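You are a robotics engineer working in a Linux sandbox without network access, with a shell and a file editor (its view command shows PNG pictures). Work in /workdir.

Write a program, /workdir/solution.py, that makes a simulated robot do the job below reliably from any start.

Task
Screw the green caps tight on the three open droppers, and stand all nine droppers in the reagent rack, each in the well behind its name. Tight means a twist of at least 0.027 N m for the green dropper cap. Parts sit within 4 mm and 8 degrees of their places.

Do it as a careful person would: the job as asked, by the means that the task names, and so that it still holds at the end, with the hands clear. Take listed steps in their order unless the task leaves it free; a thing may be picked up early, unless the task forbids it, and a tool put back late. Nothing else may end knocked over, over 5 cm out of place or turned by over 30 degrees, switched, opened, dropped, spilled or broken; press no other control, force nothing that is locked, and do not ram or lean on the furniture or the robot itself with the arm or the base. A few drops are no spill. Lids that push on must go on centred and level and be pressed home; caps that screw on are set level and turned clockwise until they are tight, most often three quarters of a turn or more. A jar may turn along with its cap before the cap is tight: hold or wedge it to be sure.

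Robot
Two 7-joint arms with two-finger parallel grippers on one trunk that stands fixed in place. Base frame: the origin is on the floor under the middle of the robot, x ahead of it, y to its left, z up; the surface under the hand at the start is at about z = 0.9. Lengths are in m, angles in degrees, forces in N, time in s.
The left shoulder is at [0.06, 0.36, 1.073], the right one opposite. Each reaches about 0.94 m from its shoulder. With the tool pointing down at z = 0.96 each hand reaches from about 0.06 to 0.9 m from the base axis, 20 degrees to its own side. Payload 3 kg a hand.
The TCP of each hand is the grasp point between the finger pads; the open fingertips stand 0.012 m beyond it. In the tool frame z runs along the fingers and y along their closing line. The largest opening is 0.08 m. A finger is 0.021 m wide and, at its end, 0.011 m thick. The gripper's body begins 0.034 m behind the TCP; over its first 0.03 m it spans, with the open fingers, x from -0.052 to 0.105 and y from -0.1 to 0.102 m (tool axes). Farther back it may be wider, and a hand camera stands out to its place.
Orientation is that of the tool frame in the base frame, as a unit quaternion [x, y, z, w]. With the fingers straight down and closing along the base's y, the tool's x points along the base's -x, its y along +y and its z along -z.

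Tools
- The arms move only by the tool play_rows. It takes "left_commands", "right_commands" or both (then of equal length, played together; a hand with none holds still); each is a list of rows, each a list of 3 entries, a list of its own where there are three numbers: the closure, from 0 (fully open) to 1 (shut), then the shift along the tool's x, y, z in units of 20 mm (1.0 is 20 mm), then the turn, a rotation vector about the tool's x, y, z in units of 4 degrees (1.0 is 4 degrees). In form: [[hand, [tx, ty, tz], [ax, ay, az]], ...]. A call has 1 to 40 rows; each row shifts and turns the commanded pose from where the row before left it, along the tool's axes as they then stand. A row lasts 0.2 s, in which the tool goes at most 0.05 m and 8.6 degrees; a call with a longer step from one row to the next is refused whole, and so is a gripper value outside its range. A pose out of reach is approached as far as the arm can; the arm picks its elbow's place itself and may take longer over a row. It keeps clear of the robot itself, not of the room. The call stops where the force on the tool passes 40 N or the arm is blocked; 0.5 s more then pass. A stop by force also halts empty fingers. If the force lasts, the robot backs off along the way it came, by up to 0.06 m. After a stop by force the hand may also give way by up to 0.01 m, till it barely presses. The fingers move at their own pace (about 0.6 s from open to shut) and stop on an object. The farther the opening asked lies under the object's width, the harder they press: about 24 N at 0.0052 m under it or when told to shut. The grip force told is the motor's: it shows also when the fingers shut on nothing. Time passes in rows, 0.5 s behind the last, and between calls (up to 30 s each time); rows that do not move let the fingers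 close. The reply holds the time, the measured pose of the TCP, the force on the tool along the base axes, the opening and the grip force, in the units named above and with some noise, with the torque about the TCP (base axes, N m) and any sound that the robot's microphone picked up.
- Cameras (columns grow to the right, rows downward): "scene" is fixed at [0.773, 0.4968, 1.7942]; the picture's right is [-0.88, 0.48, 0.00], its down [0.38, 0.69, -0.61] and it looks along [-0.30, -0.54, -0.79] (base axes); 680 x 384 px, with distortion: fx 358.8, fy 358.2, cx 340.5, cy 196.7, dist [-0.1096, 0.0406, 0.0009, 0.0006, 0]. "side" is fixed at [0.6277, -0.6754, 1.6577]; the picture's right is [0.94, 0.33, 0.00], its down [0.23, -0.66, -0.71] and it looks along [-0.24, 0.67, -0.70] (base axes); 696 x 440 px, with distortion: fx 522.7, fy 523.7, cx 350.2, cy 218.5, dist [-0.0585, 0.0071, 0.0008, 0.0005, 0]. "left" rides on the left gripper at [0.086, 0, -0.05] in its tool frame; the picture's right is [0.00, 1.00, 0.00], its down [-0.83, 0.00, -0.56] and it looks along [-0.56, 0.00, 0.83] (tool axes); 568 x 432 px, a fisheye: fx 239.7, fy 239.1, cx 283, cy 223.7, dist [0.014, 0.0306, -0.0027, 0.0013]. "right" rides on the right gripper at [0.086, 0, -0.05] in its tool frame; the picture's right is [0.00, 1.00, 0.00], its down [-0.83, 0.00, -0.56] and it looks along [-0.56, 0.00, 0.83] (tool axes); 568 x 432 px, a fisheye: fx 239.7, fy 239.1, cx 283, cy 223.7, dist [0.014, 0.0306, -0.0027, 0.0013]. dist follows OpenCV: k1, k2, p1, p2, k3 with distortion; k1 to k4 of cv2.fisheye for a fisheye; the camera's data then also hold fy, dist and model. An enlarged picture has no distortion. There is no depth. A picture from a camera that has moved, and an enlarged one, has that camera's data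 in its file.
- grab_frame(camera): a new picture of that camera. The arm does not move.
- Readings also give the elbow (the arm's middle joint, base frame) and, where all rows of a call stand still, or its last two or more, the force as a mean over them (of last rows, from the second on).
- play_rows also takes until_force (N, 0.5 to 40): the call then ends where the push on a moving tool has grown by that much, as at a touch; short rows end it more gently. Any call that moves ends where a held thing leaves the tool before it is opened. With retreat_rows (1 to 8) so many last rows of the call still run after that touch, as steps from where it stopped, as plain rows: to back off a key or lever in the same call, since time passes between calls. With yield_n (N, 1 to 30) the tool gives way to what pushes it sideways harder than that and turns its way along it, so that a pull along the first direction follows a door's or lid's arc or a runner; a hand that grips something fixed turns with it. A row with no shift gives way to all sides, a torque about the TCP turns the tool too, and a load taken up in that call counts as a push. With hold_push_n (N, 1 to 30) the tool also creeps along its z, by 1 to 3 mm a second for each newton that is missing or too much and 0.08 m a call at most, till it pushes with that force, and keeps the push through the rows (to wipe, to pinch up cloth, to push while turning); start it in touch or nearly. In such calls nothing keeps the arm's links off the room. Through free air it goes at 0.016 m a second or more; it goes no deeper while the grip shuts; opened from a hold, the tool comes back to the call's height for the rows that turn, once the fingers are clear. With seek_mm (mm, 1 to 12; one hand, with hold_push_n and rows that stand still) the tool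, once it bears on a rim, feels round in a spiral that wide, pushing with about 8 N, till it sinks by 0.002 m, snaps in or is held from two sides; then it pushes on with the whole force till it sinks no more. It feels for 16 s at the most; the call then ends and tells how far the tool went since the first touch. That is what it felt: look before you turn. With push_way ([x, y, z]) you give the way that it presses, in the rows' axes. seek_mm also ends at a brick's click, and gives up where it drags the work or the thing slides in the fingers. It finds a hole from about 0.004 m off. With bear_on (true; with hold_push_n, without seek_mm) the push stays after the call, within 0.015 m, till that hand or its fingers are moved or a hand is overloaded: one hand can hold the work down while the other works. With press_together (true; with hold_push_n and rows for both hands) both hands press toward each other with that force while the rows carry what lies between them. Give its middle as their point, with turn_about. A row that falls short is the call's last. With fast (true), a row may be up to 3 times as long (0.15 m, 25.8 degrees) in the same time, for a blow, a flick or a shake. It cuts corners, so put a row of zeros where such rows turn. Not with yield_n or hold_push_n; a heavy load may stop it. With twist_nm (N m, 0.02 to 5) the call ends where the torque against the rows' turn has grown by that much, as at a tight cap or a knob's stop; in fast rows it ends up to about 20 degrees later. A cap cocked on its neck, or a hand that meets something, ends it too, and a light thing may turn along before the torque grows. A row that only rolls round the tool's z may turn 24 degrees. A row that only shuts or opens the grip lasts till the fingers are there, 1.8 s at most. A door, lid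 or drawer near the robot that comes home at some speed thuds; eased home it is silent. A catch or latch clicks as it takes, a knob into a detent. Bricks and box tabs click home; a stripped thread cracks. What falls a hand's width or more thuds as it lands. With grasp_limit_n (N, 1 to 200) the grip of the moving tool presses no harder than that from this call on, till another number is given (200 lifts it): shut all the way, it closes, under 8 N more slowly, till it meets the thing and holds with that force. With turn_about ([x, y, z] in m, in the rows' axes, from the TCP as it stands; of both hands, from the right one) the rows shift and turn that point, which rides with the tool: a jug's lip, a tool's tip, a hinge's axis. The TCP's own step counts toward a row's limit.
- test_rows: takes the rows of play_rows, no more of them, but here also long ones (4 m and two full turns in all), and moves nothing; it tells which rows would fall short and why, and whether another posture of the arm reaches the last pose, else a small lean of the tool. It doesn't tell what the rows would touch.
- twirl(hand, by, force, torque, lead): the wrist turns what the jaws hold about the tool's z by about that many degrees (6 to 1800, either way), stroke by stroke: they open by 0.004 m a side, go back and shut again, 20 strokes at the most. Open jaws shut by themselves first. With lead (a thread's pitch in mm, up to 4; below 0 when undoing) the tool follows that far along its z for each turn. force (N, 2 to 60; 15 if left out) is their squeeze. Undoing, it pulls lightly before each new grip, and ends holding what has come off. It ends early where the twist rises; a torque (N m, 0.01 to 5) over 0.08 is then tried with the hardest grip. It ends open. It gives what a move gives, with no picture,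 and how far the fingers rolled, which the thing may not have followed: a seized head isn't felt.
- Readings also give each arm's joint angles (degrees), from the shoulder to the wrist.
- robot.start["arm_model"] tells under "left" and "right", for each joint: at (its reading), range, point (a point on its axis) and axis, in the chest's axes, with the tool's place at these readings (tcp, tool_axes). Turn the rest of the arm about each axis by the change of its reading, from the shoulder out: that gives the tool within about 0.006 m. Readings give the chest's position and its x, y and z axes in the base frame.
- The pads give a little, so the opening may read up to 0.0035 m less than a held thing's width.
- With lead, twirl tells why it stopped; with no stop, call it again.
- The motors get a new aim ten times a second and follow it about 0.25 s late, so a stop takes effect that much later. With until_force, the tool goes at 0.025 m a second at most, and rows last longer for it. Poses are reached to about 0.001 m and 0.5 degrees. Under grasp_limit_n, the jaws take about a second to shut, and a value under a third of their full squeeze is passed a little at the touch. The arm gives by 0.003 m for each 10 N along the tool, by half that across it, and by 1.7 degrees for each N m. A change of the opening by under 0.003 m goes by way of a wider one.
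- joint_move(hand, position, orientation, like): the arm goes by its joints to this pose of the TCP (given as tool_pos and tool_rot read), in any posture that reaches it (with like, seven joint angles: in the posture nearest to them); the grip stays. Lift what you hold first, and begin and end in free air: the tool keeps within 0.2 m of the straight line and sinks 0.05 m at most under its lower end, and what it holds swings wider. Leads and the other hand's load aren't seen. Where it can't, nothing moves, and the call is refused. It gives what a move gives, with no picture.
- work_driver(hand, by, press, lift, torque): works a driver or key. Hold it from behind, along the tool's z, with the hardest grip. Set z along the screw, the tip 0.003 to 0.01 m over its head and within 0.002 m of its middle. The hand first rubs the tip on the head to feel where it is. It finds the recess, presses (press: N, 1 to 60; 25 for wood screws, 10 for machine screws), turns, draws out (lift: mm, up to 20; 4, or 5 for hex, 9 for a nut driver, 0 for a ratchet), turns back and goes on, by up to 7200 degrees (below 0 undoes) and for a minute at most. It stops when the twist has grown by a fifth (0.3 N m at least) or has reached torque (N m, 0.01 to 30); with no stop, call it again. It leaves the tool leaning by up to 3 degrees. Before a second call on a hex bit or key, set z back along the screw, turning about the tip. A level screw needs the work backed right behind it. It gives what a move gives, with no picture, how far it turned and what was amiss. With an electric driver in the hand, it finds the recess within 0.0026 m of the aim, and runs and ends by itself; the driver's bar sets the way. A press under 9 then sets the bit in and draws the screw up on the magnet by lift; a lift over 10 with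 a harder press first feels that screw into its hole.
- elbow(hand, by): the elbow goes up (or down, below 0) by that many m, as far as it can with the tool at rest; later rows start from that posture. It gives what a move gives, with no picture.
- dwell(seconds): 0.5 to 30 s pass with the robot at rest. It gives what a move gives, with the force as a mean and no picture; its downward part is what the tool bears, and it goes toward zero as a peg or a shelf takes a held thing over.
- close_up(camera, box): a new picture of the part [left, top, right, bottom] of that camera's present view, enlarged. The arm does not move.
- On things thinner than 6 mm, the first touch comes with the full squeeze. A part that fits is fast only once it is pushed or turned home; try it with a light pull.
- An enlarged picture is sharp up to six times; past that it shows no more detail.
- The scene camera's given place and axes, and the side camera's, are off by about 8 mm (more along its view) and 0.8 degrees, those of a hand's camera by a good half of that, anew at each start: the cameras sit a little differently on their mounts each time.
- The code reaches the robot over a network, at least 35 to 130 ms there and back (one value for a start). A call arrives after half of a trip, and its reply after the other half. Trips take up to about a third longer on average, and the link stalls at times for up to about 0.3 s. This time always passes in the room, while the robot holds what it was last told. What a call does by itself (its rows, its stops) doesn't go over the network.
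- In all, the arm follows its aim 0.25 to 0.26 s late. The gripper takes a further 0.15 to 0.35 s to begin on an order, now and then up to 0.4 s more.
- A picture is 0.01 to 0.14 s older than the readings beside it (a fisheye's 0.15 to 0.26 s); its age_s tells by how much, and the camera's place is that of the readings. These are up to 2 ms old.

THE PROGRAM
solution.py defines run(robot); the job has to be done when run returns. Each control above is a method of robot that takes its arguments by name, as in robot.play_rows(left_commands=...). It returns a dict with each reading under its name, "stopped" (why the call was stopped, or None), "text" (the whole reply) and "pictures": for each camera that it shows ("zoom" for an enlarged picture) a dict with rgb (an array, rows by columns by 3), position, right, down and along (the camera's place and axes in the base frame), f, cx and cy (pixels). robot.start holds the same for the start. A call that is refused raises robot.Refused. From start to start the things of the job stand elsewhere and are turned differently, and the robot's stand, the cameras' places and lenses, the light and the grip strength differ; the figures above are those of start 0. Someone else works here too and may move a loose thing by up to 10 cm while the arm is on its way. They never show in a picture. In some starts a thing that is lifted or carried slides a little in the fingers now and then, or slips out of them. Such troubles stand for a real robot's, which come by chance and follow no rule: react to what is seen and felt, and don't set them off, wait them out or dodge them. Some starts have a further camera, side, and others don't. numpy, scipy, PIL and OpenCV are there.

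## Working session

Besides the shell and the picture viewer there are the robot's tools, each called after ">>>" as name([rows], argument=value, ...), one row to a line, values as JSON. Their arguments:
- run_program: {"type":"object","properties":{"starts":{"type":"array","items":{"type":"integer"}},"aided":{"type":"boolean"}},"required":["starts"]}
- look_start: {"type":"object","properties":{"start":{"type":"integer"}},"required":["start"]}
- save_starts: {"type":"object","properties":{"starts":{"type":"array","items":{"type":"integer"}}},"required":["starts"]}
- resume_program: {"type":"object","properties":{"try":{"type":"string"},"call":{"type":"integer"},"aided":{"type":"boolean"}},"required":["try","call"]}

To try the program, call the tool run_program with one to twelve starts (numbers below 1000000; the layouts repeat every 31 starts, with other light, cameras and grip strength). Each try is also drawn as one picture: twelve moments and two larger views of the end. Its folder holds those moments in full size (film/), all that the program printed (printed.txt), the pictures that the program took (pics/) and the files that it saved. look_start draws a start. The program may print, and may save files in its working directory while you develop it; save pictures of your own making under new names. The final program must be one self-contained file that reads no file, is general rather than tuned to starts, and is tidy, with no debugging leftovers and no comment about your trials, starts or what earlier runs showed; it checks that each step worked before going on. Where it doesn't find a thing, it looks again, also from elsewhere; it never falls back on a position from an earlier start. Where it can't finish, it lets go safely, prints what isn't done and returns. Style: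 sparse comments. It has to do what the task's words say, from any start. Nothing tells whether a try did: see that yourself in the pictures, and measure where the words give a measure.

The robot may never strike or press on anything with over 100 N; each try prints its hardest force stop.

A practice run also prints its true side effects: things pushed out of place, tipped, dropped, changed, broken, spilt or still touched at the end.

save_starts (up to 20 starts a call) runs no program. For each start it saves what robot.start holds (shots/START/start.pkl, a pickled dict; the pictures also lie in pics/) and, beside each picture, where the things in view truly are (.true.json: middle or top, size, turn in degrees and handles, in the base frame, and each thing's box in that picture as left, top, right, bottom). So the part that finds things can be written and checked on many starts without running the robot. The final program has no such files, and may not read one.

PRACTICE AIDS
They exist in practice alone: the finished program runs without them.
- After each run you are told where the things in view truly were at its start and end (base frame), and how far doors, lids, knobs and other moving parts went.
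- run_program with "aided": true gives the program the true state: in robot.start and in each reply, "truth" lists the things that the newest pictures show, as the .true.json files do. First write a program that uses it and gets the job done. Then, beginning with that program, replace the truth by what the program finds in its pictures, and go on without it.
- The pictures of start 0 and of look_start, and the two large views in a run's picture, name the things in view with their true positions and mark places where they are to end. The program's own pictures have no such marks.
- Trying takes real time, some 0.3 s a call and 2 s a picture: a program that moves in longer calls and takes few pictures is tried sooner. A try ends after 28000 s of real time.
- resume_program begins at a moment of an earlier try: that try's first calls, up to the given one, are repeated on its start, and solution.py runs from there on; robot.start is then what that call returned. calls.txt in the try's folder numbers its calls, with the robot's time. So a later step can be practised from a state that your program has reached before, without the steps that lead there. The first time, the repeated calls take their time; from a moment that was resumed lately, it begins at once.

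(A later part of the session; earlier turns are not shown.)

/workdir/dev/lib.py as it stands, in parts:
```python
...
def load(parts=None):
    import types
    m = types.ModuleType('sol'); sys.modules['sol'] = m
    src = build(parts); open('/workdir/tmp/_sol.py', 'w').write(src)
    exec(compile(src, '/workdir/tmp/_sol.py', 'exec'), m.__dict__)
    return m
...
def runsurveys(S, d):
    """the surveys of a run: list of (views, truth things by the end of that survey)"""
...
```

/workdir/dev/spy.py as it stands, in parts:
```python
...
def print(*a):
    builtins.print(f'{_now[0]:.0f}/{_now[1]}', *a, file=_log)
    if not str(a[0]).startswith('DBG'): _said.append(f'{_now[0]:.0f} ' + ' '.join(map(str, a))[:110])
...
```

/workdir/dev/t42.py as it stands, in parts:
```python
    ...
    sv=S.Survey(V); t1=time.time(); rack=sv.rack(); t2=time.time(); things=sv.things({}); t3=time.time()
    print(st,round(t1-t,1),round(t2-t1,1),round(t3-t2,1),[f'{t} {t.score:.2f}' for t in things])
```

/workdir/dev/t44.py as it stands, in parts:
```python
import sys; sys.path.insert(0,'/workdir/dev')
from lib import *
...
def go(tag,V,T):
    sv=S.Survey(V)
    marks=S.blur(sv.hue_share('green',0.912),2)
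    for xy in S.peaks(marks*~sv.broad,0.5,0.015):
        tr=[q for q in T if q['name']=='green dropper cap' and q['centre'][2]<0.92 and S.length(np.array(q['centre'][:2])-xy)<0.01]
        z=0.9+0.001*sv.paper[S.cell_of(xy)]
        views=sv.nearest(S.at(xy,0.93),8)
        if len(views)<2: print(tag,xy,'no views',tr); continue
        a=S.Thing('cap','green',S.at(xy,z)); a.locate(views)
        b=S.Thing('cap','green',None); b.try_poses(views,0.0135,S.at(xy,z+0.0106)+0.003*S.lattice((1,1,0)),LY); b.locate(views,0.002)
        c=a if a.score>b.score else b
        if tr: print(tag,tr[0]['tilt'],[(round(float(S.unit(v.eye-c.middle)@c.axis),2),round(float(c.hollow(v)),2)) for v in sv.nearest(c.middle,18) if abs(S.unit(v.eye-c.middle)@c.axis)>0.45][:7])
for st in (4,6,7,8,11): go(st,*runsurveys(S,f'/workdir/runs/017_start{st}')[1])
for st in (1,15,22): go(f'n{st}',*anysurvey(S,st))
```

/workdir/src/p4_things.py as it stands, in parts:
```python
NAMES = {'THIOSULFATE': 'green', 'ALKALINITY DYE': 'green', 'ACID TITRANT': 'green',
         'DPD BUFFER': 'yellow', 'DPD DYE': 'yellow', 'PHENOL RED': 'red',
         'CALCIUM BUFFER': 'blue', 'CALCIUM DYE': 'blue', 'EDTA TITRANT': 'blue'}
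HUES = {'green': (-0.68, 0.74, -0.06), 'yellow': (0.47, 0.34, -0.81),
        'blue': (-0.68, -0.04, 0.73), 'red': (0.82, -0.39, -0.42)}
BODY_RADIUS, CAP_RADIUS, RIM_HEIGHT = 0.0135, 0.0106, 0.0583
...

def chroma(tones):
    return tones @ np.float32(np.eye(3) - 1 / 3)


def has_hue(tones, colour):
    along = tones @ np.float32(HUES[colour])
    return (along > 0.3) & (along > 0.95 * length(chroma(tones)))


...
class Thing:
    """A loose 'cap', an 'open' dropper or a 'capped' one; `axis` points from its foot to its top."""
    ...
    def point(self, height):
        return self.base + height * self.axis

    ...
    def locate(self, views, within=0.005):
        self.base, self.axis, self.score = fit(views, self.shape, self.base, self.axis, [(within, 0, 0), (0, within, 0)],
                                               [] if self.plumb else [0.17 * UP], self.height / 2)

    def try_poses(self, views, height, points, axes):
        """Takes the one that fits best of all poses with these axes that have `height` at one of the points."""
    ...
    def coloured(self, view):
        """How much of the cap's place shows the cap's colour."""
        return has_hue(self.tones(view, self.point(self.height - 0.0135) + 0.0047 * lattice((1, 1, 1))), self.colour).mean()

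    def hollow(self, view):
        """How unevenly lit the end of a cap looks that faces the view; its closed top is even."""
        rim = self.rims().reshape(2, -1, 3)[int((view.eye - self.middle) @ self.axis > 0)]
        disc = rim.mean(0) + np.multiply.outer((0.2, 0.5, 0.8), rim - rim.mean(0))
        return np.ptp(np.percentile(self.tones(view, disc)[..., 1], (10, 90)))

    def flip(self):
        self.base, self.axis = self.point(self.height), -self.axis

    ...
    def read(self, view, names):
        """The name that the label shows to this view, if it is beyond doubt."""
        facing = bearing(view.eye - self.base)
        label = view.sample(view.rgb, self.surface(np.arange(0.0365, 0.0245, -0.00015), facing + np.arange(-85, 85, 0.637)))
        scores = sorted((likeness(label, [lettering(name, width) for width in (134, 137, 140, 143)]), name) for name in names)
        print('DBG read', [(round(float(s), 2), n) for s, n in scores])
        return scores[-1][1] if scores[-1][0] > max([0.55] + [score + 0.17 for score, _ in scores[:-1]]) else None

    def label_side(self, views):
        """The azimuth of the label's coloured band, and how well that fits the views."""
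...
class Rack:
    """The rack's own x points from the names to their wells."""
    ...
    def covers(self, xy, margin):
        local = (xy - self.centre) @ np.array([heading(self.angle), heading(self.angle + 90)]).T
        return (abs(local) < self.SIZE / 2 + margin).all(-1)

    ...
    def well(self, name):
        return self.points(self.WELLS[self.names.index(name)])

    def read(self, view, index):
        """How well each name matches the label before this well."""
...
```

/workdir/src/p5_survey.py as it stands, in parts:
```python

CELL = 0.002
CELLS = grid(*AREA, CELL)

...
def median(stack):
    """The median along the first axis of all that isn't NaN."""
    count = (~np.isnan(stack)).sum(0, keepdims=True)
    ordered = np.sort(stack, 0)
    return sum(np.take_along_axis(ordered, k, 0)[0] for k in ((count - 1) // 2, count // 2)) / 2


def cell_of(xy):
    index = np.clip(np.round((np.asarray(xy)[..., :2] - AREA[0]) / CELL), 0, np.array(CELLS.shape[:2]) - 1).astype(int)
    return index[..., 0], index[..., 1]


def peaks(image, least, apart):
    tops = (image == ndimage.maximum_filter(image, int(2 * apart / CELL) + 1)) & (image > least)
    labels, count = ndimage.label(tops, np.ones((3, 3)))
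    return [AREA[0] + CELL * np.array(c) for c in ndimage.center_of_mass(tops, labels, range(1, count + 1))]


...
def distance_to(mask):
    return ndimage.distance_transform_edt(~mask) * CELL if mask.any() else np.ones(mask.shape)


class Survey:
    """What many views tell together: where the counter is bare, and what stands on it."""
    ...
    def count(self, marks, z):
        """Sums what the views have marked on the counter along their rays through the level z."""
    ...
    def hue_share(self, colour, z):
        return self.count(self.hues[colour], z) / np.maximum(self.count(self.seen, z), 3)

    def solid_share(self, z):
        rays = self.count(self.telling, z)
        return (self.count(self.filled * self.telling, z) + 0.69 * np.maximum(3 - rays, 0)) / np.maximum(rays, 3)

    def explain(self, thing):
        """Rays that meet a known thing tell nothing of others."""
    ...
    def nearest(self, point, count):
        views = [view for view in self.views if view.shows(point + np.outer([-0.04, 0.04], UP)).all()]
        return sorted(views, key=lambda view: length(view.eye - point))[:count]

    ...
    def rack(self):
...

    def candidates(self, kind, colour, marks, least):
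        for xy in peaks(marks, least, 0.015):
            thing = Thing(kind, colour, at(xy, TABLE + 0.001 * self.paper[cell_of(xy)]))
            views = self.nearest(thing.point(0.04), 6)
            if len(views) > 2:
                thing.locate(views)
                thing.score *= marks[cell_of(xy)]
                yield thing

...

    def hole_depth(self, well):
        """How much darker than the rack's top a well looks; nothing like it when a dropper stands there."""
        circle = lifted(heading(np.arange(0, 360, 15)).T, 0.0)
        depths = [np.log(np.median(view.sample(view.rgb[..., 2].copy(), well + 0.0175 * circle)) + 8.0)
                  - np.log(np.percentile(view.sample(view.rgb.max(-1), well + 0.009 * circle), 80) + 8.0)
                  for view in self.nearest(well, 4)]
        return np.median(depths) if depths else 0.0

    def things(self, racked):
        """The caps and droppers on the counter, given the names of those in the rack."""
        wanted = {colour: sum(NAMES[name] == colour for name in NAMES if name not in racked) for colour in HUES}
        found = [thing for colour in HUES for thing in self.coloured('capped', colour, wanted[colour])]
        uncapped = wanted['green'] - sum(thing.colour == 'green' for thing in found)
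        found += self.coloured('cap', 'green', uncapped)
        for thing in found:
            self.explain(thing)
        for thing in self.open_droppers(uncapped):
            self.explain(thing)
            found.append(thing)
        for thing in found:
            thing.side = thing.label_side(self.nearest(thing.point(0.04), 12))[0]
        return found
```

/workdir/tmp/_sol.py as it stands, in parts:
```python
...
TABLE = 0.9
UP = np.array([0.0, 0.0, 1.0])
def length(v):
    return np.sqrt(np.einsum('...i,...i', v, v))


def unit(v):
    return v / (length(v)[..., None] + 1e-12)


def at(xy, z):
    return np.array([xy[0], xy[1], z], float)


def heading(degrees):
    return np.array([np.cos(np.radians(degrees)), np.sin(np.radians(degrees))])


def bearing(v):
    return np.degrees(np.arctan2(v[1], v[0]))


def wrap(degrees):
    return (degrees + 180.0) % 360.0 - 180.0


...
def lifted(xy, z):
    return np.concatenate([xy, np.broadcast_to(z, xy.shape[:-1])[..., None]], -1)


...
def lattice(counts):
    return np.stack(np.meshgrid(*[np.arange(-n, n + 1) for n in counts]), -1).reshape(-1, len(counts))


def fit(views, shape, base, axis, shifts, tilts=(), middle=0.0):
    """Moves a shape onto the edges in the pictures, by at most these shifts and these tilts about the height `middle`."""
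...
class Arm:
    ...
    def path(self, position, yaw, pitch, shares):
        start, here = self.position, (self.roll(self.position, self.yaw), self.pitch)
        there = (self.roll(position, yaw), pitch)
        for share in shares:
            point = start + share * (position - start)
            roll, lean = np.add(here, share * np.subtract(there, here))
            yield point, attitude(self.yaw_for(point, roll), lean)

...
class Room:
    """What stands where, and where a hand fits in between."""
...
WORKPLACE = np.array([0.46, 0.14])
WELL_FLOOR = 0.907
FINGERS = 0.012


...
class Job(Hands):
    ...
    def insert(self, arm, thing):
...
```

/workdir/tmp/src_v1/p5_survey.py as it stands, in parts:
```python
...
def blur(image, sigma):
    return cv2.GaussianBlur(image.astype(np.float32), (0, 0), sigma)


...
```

```bash
cd /workdir; python3 - <<'E'
p='/workdir/src/p4_things.py'; s=open(p).read()
s=s.replace('''def has_hue(tones, colour):
    along = tones @ np.float32(HUES[colour])
    return (along > 0.3) &''','''def has_hue(tones, colour, least=0.3):
    along = tones @ np.float32(HUES[colour])
    return (along > least) &''')
s=s.replace('''def chroma(tones):''','''def directions(*elevations):
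    """Unit vectors about 15 degrees apart."""
    return np.vstack([lifted(across * heading(np.linspace(0, 360, int(24 * across) + 1, endpoint=False)).T, up)
                      for across, up in heading(np.array(elevations)).T])


def chroma(tones):''')
open(p,'w').write(s)
p='/workdir/src/p5_survey.py'; s=open(p).read()
a=s.index('    def candidates('); b=s.index('    def hole_depth(')
s=s[:a]+'''    def floor(self, xy):
        return at(xy, TABLE + 0.001 * self.paper[cell_of(xy)])

    def standing(self, kind, colour, marks, least):
        """Things of this kind fitted to the peaks of the marks."""
        for xy in peaks(marks, least, 0.015):
            thing = Thing(kind, colour, self.floor(xy))
            views = self.nearest(thing.point(0.04), 6)
            if len(views) > 2:
                thing.locate(views)
                thing.score *= marks[cell_of(xy)]
                yield thing

    def capped_droppers(self, colour):
        marks = blur(self.hue_share(colour, 0.972), 2) * ~self.broad
        return [thing for thing in self.standing('capped', colour, marks, 0.6) if thing.score > 0.4]

    def caps(self):
        found = []
        for xy in peaks(blur(self.hue_share('green', 0.912), 2) * ~self.taken, 0.6, 0.015):
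            views = self.nearest(at(xy, 0.93), 8)
            if len(views) > 1:
                upright, lying = Thing('cap', 'green', self.floor(xy)), Thing('cap', 'green', None)
                upright.locate(views)
                lying.try_poses(views, 0.0135, self.floor(xy) + CAP_RADIUS * UP + 0.003 * lattice((1, 1, 0)), directions(0)[:13])
                lying.locate(views, 0.002)
                if np.median([upright.hollow(view) for view in views[:5]]) > 0.35:
                    upright.flip()
                found.append(max(upright, lying, key=lambda thing: thing.score))
        return [thing for thing in found if thing.score > 0.45]

    def open_droppers(self):
        body = blur(np.mean([self.solid_share(z) for z in (0.92, 0.935, 0.95, 0.96)], 0), 2.5)
        above = blur(self.solid_share(0.99), 4)
        found = list(self.standing('open', 'green', body * ~(self.broad | self.dark | self.taken), 0.75))
        for thing in found:
            around = body[cell_of(thing.base[:2] + 0.026 * heading(np.arange(0, 360, 10)).T)]
            band = thing.label_side(self.nearest(thing.point(0.04), 12))[1]
            thing.score += (2 * min(band, 0.05) - 0.4 * max(above[cell_of(thing.base)] - 0.4, 0)
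                            - 0.5 * max(np.median(around) - 0.5, 0))
        return [thing for thing in found if thing.score > 0.35]

    def fallen_open(self, bare):
        """Open droppers that lie where the counter was bare."""
        marks = blur(self.solid_share(TABLE + BODY_RADIUS) * bare * ~self.taken, 4)
        found = []
        for xy in peaks(marks, 0.55, 0.025):
            thing, views = Thing('open', 'green', None), self.nearest(at(xy, 0.93), 6)
            if len(views) > 2:
                thing.try_poses(views, 0.028, self.floor(xy) + BODY_RADIUS * UP + 0.003 * lattice((5, 5, 0)), directions(0))
                thing.locate(views, 0.002)
                print('DBG fallen', thing, round(marks[cell_of(xy)], 2), round(thing.score, 2), round(bearing(thing.axis)))
                found.append(thing)
        return [thing for thing in found if thing.score > 0.35]

    def strays(self, colour, rack):
        """Capped droppers in any pose: lying, leaning, on the rack or in a well."""
        strength = self.plan[rack.covers(CELLS, 0)] @ np.float32(HUES[colour])
        vivid = has_hue(np.nan_to_num(self.tones), colour, max(np.percentile(strength, 70) + 0.08, 0.3))
        levels = np.arange(0.912, 1.005, 0.005)
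        marks = np.array([blur(self.count(vivid, z) / np.maximum(self.count(self.seen, z), 3), 2.5) for z in levels])
        found = []
        for xy in peaks(marks.max(0) * ~self.taken, 0.45, 0.015):
            column = marks[(slice(None), *cell_of(xy))]
            cap = at(xy, np.median(levels[column > column.max() - 0.05]))
            thing, views = Thing('capped', colour, None), self.nearest(cap, 6)
            if len(views) > 2:
                thing.try_poses(views, 0.0715, cap + lattice((1, 1, 2)) * [0.003, 0.003, 0.004], directions(*range(-30, 91, 15)))
                self.refine(thing, views, rack)
                print('DBG stray', thing, round(column.max(), 2), round(thing.score, 2), thing.middle.round(4), thing.axis.round(2), np.median([thing.coloured(view) for view in views]).round(2))
                found.append(thing)
        return [thing for thing in found if thing.score > 0.4]

    def refine(self, thing, views, rack):
        """Finds the exact pose of a dropper; one that is about upright or level rests on what is under it."""
        for _ in range(2):
            across = unit(np.cross(thing.axis, UP + [0.001, 0, 0]))
            for tilt in (across, np.cross(thing.axis, across)):
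                thing.base, thing.axis, _ = fit(views, thing.shape, thing.base, thing.axis,
                                                [0.003 * thing.axis, 0.002 * np.cross(tilt, thing.axis)], [0.15 * tilt], 0.05)
        middle, floors = thing.middle, np.array([TABLE, Rack.TOP, WELL_FLOOR] if rack.covers(thing.middle[:2], 0) else [TABLE])
        if thing.standing:
            thing.base, thing.axis = at(middle, floors[np.argmin(abs(floors - thing.base[2]))]), UP
        elif abs(thing.axis[2]) < 0.08:
            thing.axis = unit(at(thing.axis, 0))
            thing.base = at(middle, max(middle[2], TABLE + BODY_RADIUS)) - thing.height / 2 * thing.axis
        thing.locate(views, 0.002)

'''+s[b:]
a=s.index('    def things(self')
s=s[:a]+'''    def accept(self, candidates, count):
        chosen = []
        for thing in sorted(candidates, key=lambda thing: -thing.score):
            if len(chosen) < count and not self.taken[cell_of(thing.middle)]:
                self.explain(thing)
                chosen.append(thing)
        return chosen

    def things(self, rack, racked, bare):
        """The loose caps and droppers, given the names of the racked ones and where the counter was bare before."""
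        def missing(colour):
            loose = sum(thing.colour == colour and thing.kind != 'cap' for thing in found)
            return sum(NAMES[name] == colour for name in NAMES if name not in racked) - loose

        found = []
        for colour in HUES:
            found += self.accept(self.capped_droppers(colour), missing(colour))
        for colour in HUES:
            if missing(colour):
                found += self.accept(self.strays(colour, rack), missing(colour))
        if missing('green'):
            found += self.accept(self.caps(), missing('green'))
            found += self.accept(self.open_droppers(), missing('green'))
        if missing('green'):
            found += self.accept(self.fallen_open(bare), missing('green'))
        for thing in found:
            if thing.standing:
                thing.side = thing.label_side(self.nearest(thing.point(0.04), 12))[0]
        return found
'''
s=s.replace("CELL = 0.002\n","WELL_FLOOR = 0.907\nCELL = 0.002\n")
open(p,'w').write(s)
E
cat > dev/t45.py <<'E'
import sys; sys.path.insert(0,'/workdir/dev')
from lib import *
S=load()
def report(things,T):
    T=[q for q in T if q['name'].endswith('dropper') or (q['name']=='green dropper cap' and not any(o['name'].endswith('dropper') and 0.02<S.length(np.subtract(o['centre'],q['centre']))<0.034 and abs(o['tilt']-q['tilt'])<3 and abs(S.wrap(o['yaw']-q['yaw']))<400 and (o['tilt']<5)==(q['centre'][2]>0.96) for o in T))]
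    for t in things:
        c=t.middle if t.kind=='cap' else t.point(0.0405)
        q=min(T,key=lambda q:S.length(q['centre']-c)); e=(c-q['centre'])*1000
        tilt=np.degrees(np.arccos(t.axis[2]))
        if S.length(e)<8: T.remove(q)
        if S.length(e)>2.5 or tilt>1 or q['tilt']>1 or t.base[2]>0.902: print('   ',t,f'{t.score:.2f}',q['name'],e.round(1),'tilt',round(tilt),q['tilt'])
        if not T: break
    for q in T: print('    MISSED',q['name'],q['centre'],q['tilt'])
if __name__=='__main__':
  for st in map(int,sys.argv[1:]):
    R=runsurveys(S,f'/workdir/runs/017_start{st}'); bare=np.zeros(S.CELLS.shape[:2],bool)
    for k,(V,T) in enumerate(R):
        t=time.time(); sv=S.Survey(V); rack=sv.rack(); things=sv.things(rack,{},bare); print(st,k,round(time.time()-t))
        report(things,T)
        if k==0: bare=S.distance_to(S.Room(sv,rack,things).clutter>S.TABLE)>0.004
E
python3 dev/t45.py 4 6 11 > tmp/o1 2>&1 & python3 dev/t45.py 7 8 > tmp/o2 2>&1; wait; cat tmp/o1 tmp/o2
```

```text
DBG stray green capped dropper at (0.687, -0.515) 0.66 0.53 [ 0.6869 -0.5147  0.9405] [-0.37  0.57  0.73] 0.7
DBG stray green capped dropper at (0.708, 0.149) 0.93 0.4 [0.7077 0.1493 0.9211] [ 0.65 -0.68 -0.34] 1.0
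DBG stray green capped dropper at (0.766, 0.157) 0.94 0.37 [0.7659 0.1573 0.9141] [0.72 0.69 0.  ] 1.0
DBG stray green capped dropper at (0.844, 0.046) 0.91 0.4 [0.8437 0.0458 0.9171] [-0.76 -0.59 -0.27] 1.0
DBG stray green capped dropper at (0.848, 0.071) 0.47 0.33 [0.8479 0.0711 0.9621] [-0.26 -0.13  0.96] 0.0
DBG stray green capped dropper at (0.879, 0.100) 0.99 0.41 [0.8794 0.1    0.9307] [-0.04  1.    0.  ] 0.98
DBG stray green capped dropper at (0.919, 0.111) 1.0 0.32 [0.9192 0.111  0.9318] [-0.09 -0.93  0.36] 0.54
4 0 23
    green capped dropper at (0.687, -0.515) 0.53 acid titrant dropper [ -49.4 -538.8   -1. ] tilt 43 0
    green capped dropper at (0.879, 0.100) 0.41 green dropper cap [59.5 71.  17.7] tilt 90 0
    green capped dropper at (0.844, 0.046) 0.40 green dropper cap [25.3 20.   4.7] tilt 106 0
    MISSED thiosulfate dropper [0.64, 0.26, 0.941] 0
    MISSED alkalinity dye dropper [0.652, 0.18, 0.941] 0
    MISSED acid titrant dropper [0.737, 0.023, 0.94] 0
    MISSED green dropper cap [0.789, 0.178, 0.913] 0
    MISSED green dropper cap [0.727, 0.128, 0.913] 0
    MISSED green dropper cap [0.82, 0.027, 0.913] 0
DBG stray green capped dropper at (0.518, 0.258) 0.82 0.46 [0.5178 0.2584 0.9252] [-0.47 -0.78 -0.41] 0.98
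DBG stray green capped dropper at (0.673, -0.518) 0.63 0.5 [ 0.6735 -0.5184  0.9384] [0.28 0.65 0.7 ] 0.56
DBG stray green capped dropper at (0.699, 0.094) 0.94 0.49 [0.6995 0.0943 0.9135] [-0.  1.  0.] 1.0
DBG stray green capped dropper at (0.840, 0.047) 0.94 0.41 [0.8404 0.0469 0.9135] [-0.76 -0.65  0.  ] 1.0
DBG stray green capped dropper at (0.844, 0.108) 0.5 0.33 [0.8443 0.1082 0.963 ] [-0.6  -0.54  0.59] 0.0
DBG stray green capped dropper at (0.879, 0.102) 1.0 0.42 [0.8794 0.1022 0.9295] [ 0.    0.99 -0.11] 0.94
DBG stray green capped dropper at (0.919, 0.111) 1.0 0.32 [0.9192 0.1114 0.9301] [-0.11 -0.93  0.35] 0.72
DBG stray yellow capped dropper at (0.338, -0.195) 0.96 0.6 [ 0.3383 -0.1954  0.9439] [-0.91 -0.41  0.  ] 1.0
DBG stray yellow capped dropper at (0.414, -0.227) 0.96 0.71 [ 0.4145 -0.2275  0.9725] [0. 0. 1.] 1.0
DBG stray yellow capped dropper at (0.850, 0.091) 0.72 0.39 [0.8502 0.0906 0.9258] [ 0.73  0.44 -0.52] 0.74
DBG stray yellow capped dropper at (0.858, 0.114) 0.73 0.41 [0.8579 0.1139 0.9222] [ 0.44  0.65 -0.62] 0.61
DBG stray yellow capped dropper at (0.859, 0.086) 0.7 0.38 [0.8594 0.0855 0.918 ] [ 0.53 -0.67 -0.52] 0.76
DBG stray blue capped dropper at (0.337, -0.159) 0.56 0.46 [ 0.3372 -0.1589  0.9185] [-0.29  0.92  0.26] 1.0
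DBG stray blue capped dropper at (0.362, -0.291) 0.89 0.62 [ 0.3616 -0.2915  0.9415] [-0.74  0.14 -0.66] 1.0
DBG stray blue capped dropper at (0.361, -0.323) 0.81 0.66 [ 0.3612 -0.3225  0.9438] [-0.4  -0.73 -0.55] 0.59
DBG stray blue capped dropper at (0.366, -0.214) 0.66 0.62 [ 0.3656 -0.2136  0.9467] [-0.59 -0.51 -0.63] 0.81
DBG stray blue capped dropper at (0.392, -0.220) 0.57 0.63 [ 0.3915 -0.2198  0.9701] [-0.19 -0.49  0.85] 1.0
DBG stray blue capped dropper at (0.367, -0.292) 0.71 0.64 [ 0.3674 -0.2923  0.9522] [ 0.65 -0.09  0.76] 0.67
DBG stray blue capped dropper at (0.391, -0.240) 0.68 0.6 [ 0.3914 -0.2397  0.9435] [ 0.52 -0.68 -0.52] 0.8
DBG stray blue capped dropper at (0.382, -0.155) 0.89 0.6 [ 0.3818 -0.1546  0.9426] [ 0.84  0.3  -0.46] 1.0
DBG stray blue capped dropper at (0.406, -0.370) 0.84 0.64 [ 0.4065 -0.37    0.9253] [ 0.13 -0.87 -0.47] 1.0
DBG stray blue capped dropper at (0.401, -0.291) 0.89 0.64 [ 0.4014 -0.2907  0.9407] [ 0.18 -0.85 -0.49] 1.0
DBG stray blue capped dropper at (0.383, -0.357) 0.85 0.55 [ 0.3834 -0.3571  0.9419] [ 0.79 -0.48 -0.37] 1.0
DBG stray blue capped dropper at (0.404, -0.176) 0.75 0.59 [ 0.4039 -0.1764  0.9447] [ 0.17 -0.82 -0.54] 0.91
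DBG stray blue capped dropper at (0.608, -0.319) 0.85 0.64 [ 0.6078 -0.3185  0.9135] [-0.62 -0.78  0.  ] 1.0
DBG stray blue capped dropper at (0.686, -0.430) 0.55 0.51 [ 0.686  -0.4297  0.9804] [-0.2   0.88 -0.43] 0.81
DBG stray blue capped dropper at (0.940, -0.063) 0.52 0.43 [ 0.9404 -0.0633  0.9349] [-0.74  0.34  0.58] 0.8
DBG stray blue capped dropper at (0.953, -0.103) 0.72 0.5 [ 0.9535 -0.1033  0.9278] [ 0.57 -0.71 -0.42] 0.96
DBG stray blue capped dropper at (0.953, -0.048) 0.77 0.48 [ 0.9527 -0.0477  0.9205] [ 0.72 -0.57 -0.4 ] 0.89
4 1 70
    green capped dropper at (0.673, -0.518) 0.50 edta titrant dropper [  63.9 -202.7   24. ] tilt 45 90
    green capped dropper at (0.699, 0.094) 0.49 acid titrant dropper [23.5 -3.7  0.5] tilt 90 90
    green capped dropper at (0.518, 0.258) 0.46 green dropper cap [15.8 23.9 12. ] tilt 115 180
    yellow capped dropper at (0.414, -0.227) 0.71 dpd dye dropper [-0.5 -0.5  0.5] tilt 0 0
    yellow capped dropper at (0.338, -0.195) 0.60 dpd buffer dropper [0.1 0.5 0.9] tilt 90 90
    blue capped dropper at (0.361, -0.323) 0.66 edta titrant dropper [-247.    -4.    31.9] tilt 123 90
    MISSED thiosulfate dropper [0.64, 0.26, 0.941] 0
    MISSED alkalinity dye dropper [0.469, 0.124, 0.913] 90
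    MISSED acid titrant dropper [0.676, 0.096, 0.913] 90
    MISSED edta titrant dropper [0.609, -0.317, 0.913] 90
    MISSED green dropper cap [0.503, 0.236, 0.914] 180
    MISSED green dropper cap [0.7, 0.123, 0.911] 90
    MISSED green dropper cap [0.82, 0.027, 0.913] 0
DBG stray green capped dropper at (0.681, -0.475) 0.65 0.52 [ 0.6813 -0.4745  0.959 ] [-0.21 -0.84 -0.51] 0.48
DBG stray green capped dropper at (0.776, 0.191) 0.94 0.36 [0.7758 0.1907 0.9223] [-0.49  0.8  -0.35] 1.0
DBG stray green capped dropper at (0.839, 0.058) 0.94 0.41 [0.8391 0.0579 0.9142] [-0.7  -0.69 -0.15] 1.0
DBG stray green capped dropper at (0.822, 0.104) 0.51 0.38 [0.8217 0.1039 0.9704] [-0.02 -0.52  0.85] 0.35
DBG stray green capped dropper at (0.840, 0.123) 0.94 0.4 [0.8395 0.1235 0.9253] [-0.57  0.61 -0.54] 1.0
DBG stray green capped dropper at (0.852, 0.086) 0.53 0.35 [0.8516 0.0858 0.9529] [-0.18 -0.48  0.86] 0.0
DBG stray green capped dropper at (0.910, 0.133) 1.0 0.37 [0.9103 0.1329 0.9417] [-0.94  0.04 -0.34] 1.0
DBG stray green capped dropper at (0.927, 0.088) 1.0 0.28 [0.9268 0.0881 0.9538] [-0.82 -0.17 -0.54] 1.0
6 0 31
    green capped dropper at (0.681, -0.475) 0.52 green dropper cap [-134.3 -507.8   47.1] tilt 120 0
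    green capped dropper at (0.839, 0.058) 0.41 green dropper cap [24.5 24.3  1.5] tilt 99 0
    MISSED thiosulfate dropper [0.64, 0.26, 0.941] 0
    MISSED acid titrant dropper [0.653, 0.117, 0.941] 0
    MISSED green dropper cap [0.82, 0.143, 0.913] 0
    MISSED green dropper cap [0.816, 0.035, 0.913] 0
DBG stray green capped dropper at (0.272, 0.021) 0.97 0.47 [0.2722 0.0206 0.9297] [-0.77  0.36 -0.53] 1.0
DBG stray green capped dropper at (0.680, -0.466) 0.63 0.54 [ 0.68   -0.4658  0.9565] [-0.02 -1.    0.  ] 0.56
DBG stray green capped dropper at (0.814, 0.102) 0.51 0.34 [0.8137 0.1024 0.9714] [-0.09 -0.53  0.84] 0.0
DBG stray green capped dropper at (0.842, 0.121) 0.94 0.41 [0.8422 0.1205 0.9129] [-0.68  0.72 -0.17] 1.0
DBG stray green capped dropper at (0.913, 0.135) 1.0 0.39 [0.9134 0.1355 0.9297] [-1.    0.01  0.  ] 1.0
DBG stray green capped dropper at (0.927, 0.061) 1.0 0.35 [0.9269 0.0609 0.9224] [-0.82  0.55  0.16] 1.0
DBG stray green capped dropper at (0.952, 0.038) 0.94 0.62 [0.9524 0.0376 0.918 ] [ 0.85  0.13 -0.51] 0.85
DBG stray yellow capped dropper at (0.361, -0.258) 0.97 0.68 [ 0.3613 -0.2581  0.9725] [0. 0. 1.] 1.0
DBG stray yellow capped dropper at (0.855, 0.126) 0.75 0.43 [0.8546 0.1261 0.9233] [ 0.73  0.42 -0.54] 0.93
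DBG stray yellow capped dropper at (0.859, 0.086) 0.72 0.38 [0.8591 0.0856 0.9198] [ 0.52 -0.63 -0.58] 0.78
DBG stray blue capped dropper at (0.339, -0.262) 0.59 0.63 [ 0.3387 -0.2619  0.9386] [ 0.04 -0.81 -0.58] 0.89
DBG stray blue capped dropper at (0.362, -0.229) 0.75 0.72 [ 0.3619 -0.2286  0.9417] [-0.7  -0.08 -0.71] 0.93
DBG stray blue capped dropper at (0.363, -0.322) 0.75 0.69 [ 0.3629 -0.3223  0.9431] [-0.42 -0.72 -0.55] 0.67
DBG stray blue capped dropper at (0.376, -0.161) 0.81 0.65 [ 0.3758 -0.1608  0.9244] [-0.91 -0.4  -0.1 ] 0.85
DBG stray blue capped dropper at (0.403, -0.289) 0.86 0.64 [ 0.403  -0.2891  0.9344] [ 0.17 -0.92 -0.36] 0.96
DBG stray blue capped dropper at (0.379, -0.259) 0.91 0.63 [ 0.3786 -0.2586  0.9381] [ 0.96 -0.04 -0.27] 1.0
DBG stray blue capped dropper at (0.383, -0.353) 0.8 0.57 [ 0.3829 -0.3534  0.9446] [ 0.79 -0.46 -0.4 ] 1.0
DBG stray blue capped dropper at (0.404, -0.176) 0.87 0.65 [ 0.4036 -0.1765  0.9427] [ 0.18 -0.83 -0.53] 1.0
DBG stray blue capped dropper at (0.381, -0.159) 0.87 0.66 [ 0.3806 -0.1589  0.9306] [0.91 0.41 0.  ] 1.0
DBG stray blue capped dropper at (0.482, -0.226) 0.9 0.64 [ 0.4818 -0.2257  0.9135] [ 1.   -0.01  0.  ] 1.0
DBG stray blue capped dropper at (0.933, -0.070) 0.52 0.41 [ 0.933 -0.07   0.945] [-0.54  0.76  0.36] 0.78
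DBG stray blue capped dropper at (0.962, -0.144) 0.6 0.46 [ 0.9621 -0.144   0.9196] [ 0.67  0.43 -0.6 ] 0.85
DBG stray blue capped dropper at (0.937, -0.036) 0.63 0.47 [ 0.9371 -0.0363  0.9295] [ 0.88 -0.09 -0.47] 0.7
6 1 53
    green capped dropper at (0.952, 0.038) 0.62 green dropper cap [-31.3  -4.7   8. ] tilt 121 90
    green capped dropper at (0.680, -0.466) 0.54 calcium buffer dropper [ 200.1 -237.8   43.5] tilt 90 90
    green capped dropper at (0.272, 0.021) 0.47 green dropper cap [ 23.7 -15.2  19.8] tilt 122 90
    yellow capped dropper at (0.361, -0.258) 0.68 dpd dye dropper [0.3 0.9 0.5] tilt 0 0
    blue capped dropper at (0.362, -0.229) 0.72 calcium buffer dropper [-116.7   -2.4   30.2] tilt 135 90
    MISSED thiosulfate dropper [0.64, 0.26, 0.941] 0
    MISSED alkalinity dye dropper [0.462, 0.255, 0.913] 90
    MISSED acid titrant dropper [0.6, 0.122, 0.913] 90
    MISSED calcium buffer dropper [0.48, -0.226, 0.913] 90
    MISSED green dropper cap [0.82, 0.143, 0.913] 0
    MISSED green dropper cap [0.25, 0.035, 0.911] 90
    MISSED green dropper cap [0.982, 0.042, 0.911] 90
DBG stray green capped dropper at (0.681, -0.475) 0.66 0.52 [ 0.6807 -0.4747  0.9591] [-0.21 -0.84 -0.51] 0.37
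DBG stray green capped dropper at (0.725, 0.266) 0.93 0.45 [0.7252 0.2659 0.9302] [-0.12  0.7  -0.7 ] 0.94
DBG stray green capped dropper at (0.740, 0.188) 0.94 0.36 [0.7399 0.1884 0.92  ] [ 0.68 -0.62 -0.39] 1.0
DBG stray green capped dropper at (0.780, 0.010) 0.75 0.38 [0.7803 0.0097 0.9135] [0.31 0.95 0.  ] 1.0
DBG stray green capped dropper at (0.850, 0.087) 0.51 0.34 [0.8497 0.0866 0.9628] [-0.17 -0.48  0.86] 0.0
DBG stray green capped dropper at (0.910, 0.132) 0.99 0.37 [0.9098 0.1322 0.9427] [-0.93  0.05 -0.36] 1.0
DBG stray green capped dropper at (0.918, 0.114) 1.0 0.34 [0.9179 0.1141 0.9362] [-0.18 -0.84  0.5 ] 0.8
11 0 26
    green capped dropper at (0.681, -0.475) 0.52 green dropper cap [-110.9 -511.1   47.2] tilt 121 0
    green capped dropper at (0.725, 0.266) 0.45 green dropper cap [  5.4 -26.5  18.6] tilt 135 0
    MISSED thiosulfate dropper [0.64, 0.26, 0.941] 0
    MISSED acid titrant dropper [0.657, 0.116, 0.941] 0
    MISSED green dropper cap [0.72, 0.291, 0.913] 0
    MISSED green dropper cap [0.792, 0.038, 0.913] 0
DBG stray green capped dropper at (0.497, 0.260) 0.94 0.44 [0.4967 0.2601 0.9127] [-0.21 -0.97 -0.15] 1.0
DBG stray green capped dropper at (0.674, -0.521) 0.68 0.53 [ 0.6736 -0.5212  0.942 ] [0.19 0.74 0.65] 0.63
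DBG stray green capped dropper at (0.818, 0.051) 0.94 0.39 [0.8183 0.0514 0.922 ] [-0.8  -0.42 -0.43] 1.0
DBG stray green capped dropper at (0.847, 0.174) 0.97 0.4 [0.8468 0.1744 0.9156] [-0.84  0.47 -0.26] 1.0
DBG stray green capped dropper at (0.880, 0.101) 1.0 0.41 [0.8803 0.1005 0.9287] [-0.04  1.    0.  ] 0.98
DBG stray green capped dropper at (0.935, 0.089) 1.0 0.3 [0.9353 0.0891 0.9216] [-0.89 -0.21 -0.41] 0.89
DBG stray yellow capped dropper at (0.503, -0.093) 0.99 0.55 [ 0.5025 -0.0927  0.9135] [-1.   -0.01  0.  ] 1.0
DBG stray yellow capped dropper at (0.834, 0.097) 0.67 0.38 [0.8344 0.0969 0.9418] [ 0.73  0.29 -0.62] 0.44
DBG stray blue capped dropper at (0.338, -0.340) 0.89 0.59 [ 0.3375 -0.3404  0.9456] [-0.22 -0.97  0.09] 1.0
DBG stray blue capped dropper at (0.360, -0.258) 0.83 0.62 [ 0.3601 -0.258   0.9184] [-0.54  0.84  0.08] 0.87
DBG stray blue capped dropper at (0.372, -0.295) 0.84 0.62 [ 0.3718 -0.2951  0.954 ] [-0.69  0.32 -0.65] 0.85
DBG stray blue capped dropper at (0.375, -0.161) 0.8 0.66 [ 0.3754 -0.1607  0.9253] [-0.91 -0.4  -0.09] 0.89
DBG stray blue capped dropper at (0.375, -0.313) 0.93 0.7 [ 0.3749 -0.3125  0.9725] [0. 0. 1.] 1.0
DBG stray blue capped dropper at (0.386, -0.276) 0.86 0.64 [ 0.3859 -0.2763  0.943 ] [ 0.72  0.52 -0.46] 1.0
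DBG stray blue capped dropper at (0.409, -0.368) 0.81 0.62 [ 0.4087 -0.3677  0.9275] [ 0.15 -0.89 -0.43] 1.0
DBG stray blue capped dropper at (0.407, -0.347) 0.79 0.61 [ 0.4074 -0.3467  0.9505] [ 0.1  -0.8  -0.59] 1.0
DBG stray blue capped dropper at (0.406, -0.288) 0.88 0.63 [ 0.4058 -0.2884  0.9344] [ 0.09 -0.95 -0.31] 0.96
DBG stray blue capped dropper at (0.379, -0.217) 0.85 0.65 [ 0.3788 -0.2169  0.9289] [0.91 0.42 0.  ] 1.0
DBG stray blue capped dropper at (0.380, -0.159) 0.86 0.67 [ 0.3801 -0.1591  0.9303] [0.91 0.42 0.  ] 1.0
DBG stray blue capped dropper at (0.944, -0.156) 0.58 0.49 [ 0.9436 -0.1559  0.9306] [ 0.76  0.35 -0.55] 0.93
DBG stray blue capped dropper at (0.949, -0.063) 0.58 0.52 [ 0.949  -0.0628  0.9308] [ 0.76 -0.12 -0.64] 0.89
DBG stray blue capped dropper at (0.962, -0.079) 0.58 0.51 [ 0.9617 -0.0787  0.9212] [ 0.76 -0.18 -0.63] 0.89
11 1 51
    green capped dropper at (0.674, -0.521) 0.53 calcium buffer dropper [ 298.2 -209.7  -29.3] tilt 50 0
    green capped dropper at (0.497, 0.260) 0.44 green dropper cap [ 8.1 31.   2. ] tilt 99 90
    green capped dropper at (0.880, 0.101) 0.41 green dropper cap [88.4 60.5 15.7] tilt 90 0
    yellow capped dropper at (0.503, -0.093) 0.55 dpd buffer dropper [0.5 0.3 0.5] tilt 90 90
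    blue capped dropper at (0.375, -0.313) 0.70 calcium buffer dropper [-0.1  0.5  0.5] tilt 0 0
    blue capped dropper at (0.380, -0.159) 0.67 calcium dye dropper [ 42.3 178.1 -12.7] tilt 90 90
    MISSED thiosulfate dropper [0.64, 0.26, 0.941] 0
    MISSED alkalinity dye dropper [0.45, 0.315, 0.913] 90
    MISSED acid titrant dropper [0.65, 0.116, 0.913] 90
    MISSED calcium dye dropper [0.336, -0.338, 0.943] 90
    MISSED green dropper cap [0.489, 0.231, 0.911] 90
    MISSED green dropper cap [0.82, 0.188, 0.911] 90
    MISSED green dropper cap [0.792, 0.038, 0.913] 0
DBG stray green capped dropper at (0.680, -0.475) 0.61 0.5 [ 0.6801 -0.4755  0.9576] [-0.18 -0.85 -0.5 ] 0.37
DBG stray green capped dropper at (0.747, 0.066) 0.93 0.41 [0.7475 0.0659 0.9145] [-0.32 -0.93 -0.2 ] 1.0
DBG stray green capped dropper at (0.753, 0.078) 0.94 0.41 [0.753  0.0778 0.9135] [0.33 0.94 0.  ] 1.0
DBG stray green capped dropper at (0.835, 0.168) 0.94 0.41 [0.8349 0.1681 0.9169] [-0.67  0.67 -0.33] 1.0
DBG stray green capped dropper at (0.848, 0.085) 0.49 0.34 [0.8479 0.085  0.9643] [-0.18 -0.49  0.85] 0.0
DBG stray green capped dropper at (0.909, 0.133) 0.99 0.38 [0.9087 0.1326 0.9424] [-0.93  0.08 -0.35] 1.0
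DBG stray green capped dropper at (0.914, 0.111) 1.0 0.32 [0.9144 0.1113 0.9314] [-0.17 -0.94  0.3 ] 0.96
7 0 24
    green capped dropper at (0.680, -0.475) 0.50 green dropper cap [ -56.5 -510.8   45.6] tilt 120 0
    green capped dropper at (0.753, 0.078) 0.41 green dropper cap [-10.7 -32.1   0.5] tilt 90 0
    green capped dropper at (0.835, 0.168) 0.41 green dropper cap [ 23.2 -22.2   4.6] tilt 109 0
    MISSED thiosulfate dropper [0.64, 0.26, 0.941] 0
    MISSED alkalinity dye dropper [0.647, 0.176, 0.941] 0
    MISSED acid titrant dropper [0.649, 0.086, 0.941] 0
    MISSED green dropper cap [0.813, 0.189, 0.913] 0
    MISSED green dropper cap [0.737, 0.037, 0.913] 0
    MISSED green dropper cap [0.763, 0.108, 0.913] 0
DBG stray green capped dropper at (0.511, 0.306) 0.97 0.44 [0.5115 0.306  0.9129] [-0.99 -0.14 -0.09] 1.0
DBG stray green capped dropper at (0.677, -0.466) 0.59 0.5 [ 0.6774 -0.4664  0.9553] [-0.04 -0.97  0.23] 0.63
DBG stray green capped dropper at (0.700, 0.059) 0.93 0.38 [0.7002 0.0595 0.9135] [ 0.95 -0.3   0.  ] 0.89
DBG stray green capped dropper at (0.813, 0.166) 0.97 0.38 [0.813  0.1658 0.9135] [-0.84 -0.55  0.  ] 1.0
DBG stray green capped dropper at (0.879, 0.103) 1.0 0.43 [0.8792 0.1025 0.9303] [-0.01  1.   -0.09] 0.96
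DBG stray green capped dropper at (0.924, 0.119) 1.0 0.31 [0.9239 0.119  0.9236] [-0.2  -0.9   0.39] 0.91
DBG stray yellow capped dropper at (0.842, 0.100) 0.66 0.38 [0.8424 0.1001 0.9333] [ 0.73  0.42 -0.54] 0.74
DBG stray blue capped dropper at (0.352, -0.228) 0.86 0.71 [ 0.3523 -0.2283  0.9345] [-0.58 -0.35 -0.73] 1.0
DBG stray blue capped dropper at (0.341, -0.261) 0.48 0.62 [ 0.3409 -0.2614  0.9412] [ 0.02 -0.82 -0.56] 0.89
DBG stray blue capped dropper at (0.349, -0.178) 0.53 0.58 [ 0.3488 -0.1784  0.9295] [-0.39  0.81 -0.45] 1.0
DBG stray blue capped dropper at (0.343, -0.317) 0.76 0.64 [ 0.3426 -0.3167  0.9332] [ 0.11 -0.94 -0.31] 0.93
DBG stray blue capped dropper at (0.375, -0.160) 0.81 0.62 [ 0.3751 -0.1602  0.9261] [-0.91 -0.41  0.  ] 1.0
DBG stray blue capped dropper at (0.375, -0.160) 0.85 0.63 [ 0.3751 -0.1604  0.9262] [0.9  0.43 0.  ] 1.0
DBG stray blue capped dropper at (0.405, -0.368) 0.8 0.65 [ 0.4051 -0.3676  0.9261] [ 0.06 -0.89 -0.45] 1.0
DBG stray blue capped dropper at (0.404, -0.290) 0.86 0.65 [ 0.4037 -0.2901  0.9393] [ 0.09 -0.86 -0.51] 1.0
DBG stray blue capped dropper at (0.382, -0.245) 0.9 0.62 [ 0.3816 -0.2454  0.9343] [ 0.85 -0.46 -0.25] 1.0
DBG stray blue capped dropper at (0.418, -0.350) 0.81 0.64 [ 0.4182 -0.35    0.9511] [-0.31 -0.7  -0.64] 1.0
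DBG stray blue capped dropper at (0.379, -0.217) 0.88 0.62 [ 0.379  -0.2166  0.9304] [0.9  0.44 0.  ] 0.98
DBG stray blue capped dropper at (0.747, -0.013) 0.91 0.6 [ 0.747  -0.0132  0.9135] [0.95 0.32 0.  ] 1.0
DBG stray blue capped dropper at (0.956, -0.144) 0.57 0.48 [ 0.9564 -0.1437  0.9242] [ 0.72  0.31 -0.62] 0.89
DBG stray blue capped dropper at (0.949, -0.042) 0.63 0.52 [ 0.9494 -0.0415  0.9238] [ 0.65 -0.65 -0.4 ] 0.87
DBG stray red capped dropper at (0.365, -0.274) 0.95 0.72 [ 0.365  -0.2739  0.9725] [0. 0. 1.] 1.0
7 1 57
    green capped dropper at (0.677, -0.466) 0.50 phenol red dropper [ 311.5 -190.5  -15.2] tilt 77 0
    green capped dropper at (0.511, 0.306) 0.44 green dropper cap [30.5  5.3  2.1] tilt 95 89
    green capped dropper at (0.879, 0.103) 0.43 green dropper cap [ 90.2 -48.5  19.5] tilt 95 90
    blue capped dropper at (0.352, -0.228) 0.71 phenol red dropper [-12.5  46.4 -34. ] tilt 137 0
    red capped dropper at (0.365, -0.274) 0.72 phenol red dropper [-1.   0.1  0.5] tilt 0 0
    MISSED thiosulfate dropper [0.586, 0.238, 0.941] 0
    MISSED alkalinity dye dropper [0.471, 0.056, 0.913] 90
    MISSED acid titrant dropper [0.649, 0.086, 0.941] 0
    MISSED dpd buffer dropper [0.223, -0.326, 0.913] 90
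    MISSED calcium buffer dropper [0.745, -0.014, 0.913] 90
    MISSED green dropper cap [0.483, 0.301, 0.911] 89
    MISSED green dropper cap [0.733, 0.048, 0.913] 0
    MISSED green dropper cap [0.789, 0.149, 0.911] 90
DBG stray green capped dropper at (0.714, 0.189) 0.93 0.36 [0.7141 0.1892 0.9205] [ 0.91  0.28 -0.3 ] 1.0
DBG stray green capped dropper at (0.770, -0.088) 0.93 0.44 [ 0.7695 -0.0881  0.9135] [-0.58  0.82  0.  ] 1.0
DBG stray green capped dropper at (0.767, -0.085) 0.93 0.42 [ 0.7674 -0.0853  0.9135] [ 0.58 -0.81  0.  ] 1.0
DBG stray green capped dropper at (0.910, 0.034) 0.99 0.39 [0.9097 0.0338 0.9409] [-0.94  0.01 -0.34] 1.0
DBG stray green capped dropper at (0.914, 0.012) 1.0 0.29 [0.9142 0.0115 0.9321] [-0.27 -0.89  0.36] 0.93
8 0 28
    green capped dropper at (0.770, -0.088) 0.44 green dropper cap [-14.3  20.3   0.5] tilt 90 0
    MISSED acid titrant dropper [0.648, 0.018, 0.941] 0
    MISSED green dropper cap [0.752, -0.062, 0.913] 0
    MISSED green dropper cap [0.785, -0.11, 0.913] 0
DBG stray green capped dropper at (0.533, 0.090) 0.84 0.51 [0.5333 0.0899 0.9118] [-0.93 -0.36 -0.12] 0.69
DBG stray green capped dropper at (0.697, 0.232) 0.96 0.42 [0.6975 0.2323 0.9051] [ 0.85 -0.51  0.12] 1.0
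DBG stray green capped dropper at (0.725, -0.054) 0.93 0.37 [ 0.725  -0.0541  0.9359] [ 0.81 -0.26 -0.52] 1.0
DBG stray green capped dropper at (0.912, 0.034) 1.0 0.41 [0.9117 0.0337 0.9319] [-1.    0.05  0.  ] 1.0
DBG stray green capped dropper at (0.918, 0.012) 1.0 0.33 [0.9177 0.0121 0.9284] [-0.27 -0.91  0.31] 0.87
DBG stray yellow capped dropper at (0.305, -0.407) 0.91 0.54 [ 0.3051 -0.4074  0.9343] [-0.96 -0.14  0.25] 1.0
DBG stray yellow capped dropper at (0.858, -0.009) 0.7 0.38 [ 0.8582 -0.0087  0.9198] [ 0.52 -0.73 -0.44] 0.91
DBG stray yellow capped dropper at (0.860, -0.005) 0.72 0.36 [ 0.8604 -0.0048  0.9175] [ 0.53  0.72 -0.45] 0.72
DBG stray red capped dropper at (0.348, -0.444) 0.95 0.64 [ 0.3484 -0.4437  0.945 ] [-1.   -0.05  0.  ] 0.96
DBG stray red capped dropper at (0.679, -0.515) 0.79 0.61 [ 0.6794 -0.5145  0.9614] [ 0.07 -1.    0.  ] 0.74
8 1 31
    green capped dropper at (0.533, 0.090) 0.51 alkalinity dye dropper [-16.8 -11.4  -1. ] tilt 97 90
    green capped dropper at (0.697, 0.232) 0.42 green dropper cap [-25.3  15.3  -6.1] tilt 83 90
    green capped dropper at (0.912, 0.034) 0.41 green dropper cap [161.7  95.6  18.9] tilt 90 0
    yellow capped dropper at (0.305, -0.407) 0.54 dpd buffer dropper [-4.   1.9 -9.2] tilt 76 90
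    red capped dropper at (0.348, -0.444) 0.64 phenol red dropper [0.4 0.4 3. ] tilt 90 92
    MISSED thiosulfate dropper [0.636, 0.156, 0.914] 90
    MISSED alkalinity dye dropper [0.552, 0.102, 0.913] 90
    MISSED acid titrant dropper [0.648, 0.018, 0.941] 0
    MISSED dpd buffer dropper [0.311, -0.409, 0.943] 90
    MISSED green dropper cap [0.721, 0.218, 0.911] 90
    MISSED green dropper cap [0.752, -0.062, 0.913] 0
    MISSED green dropper cap [0.502, 0.08, 0.914] 180
```

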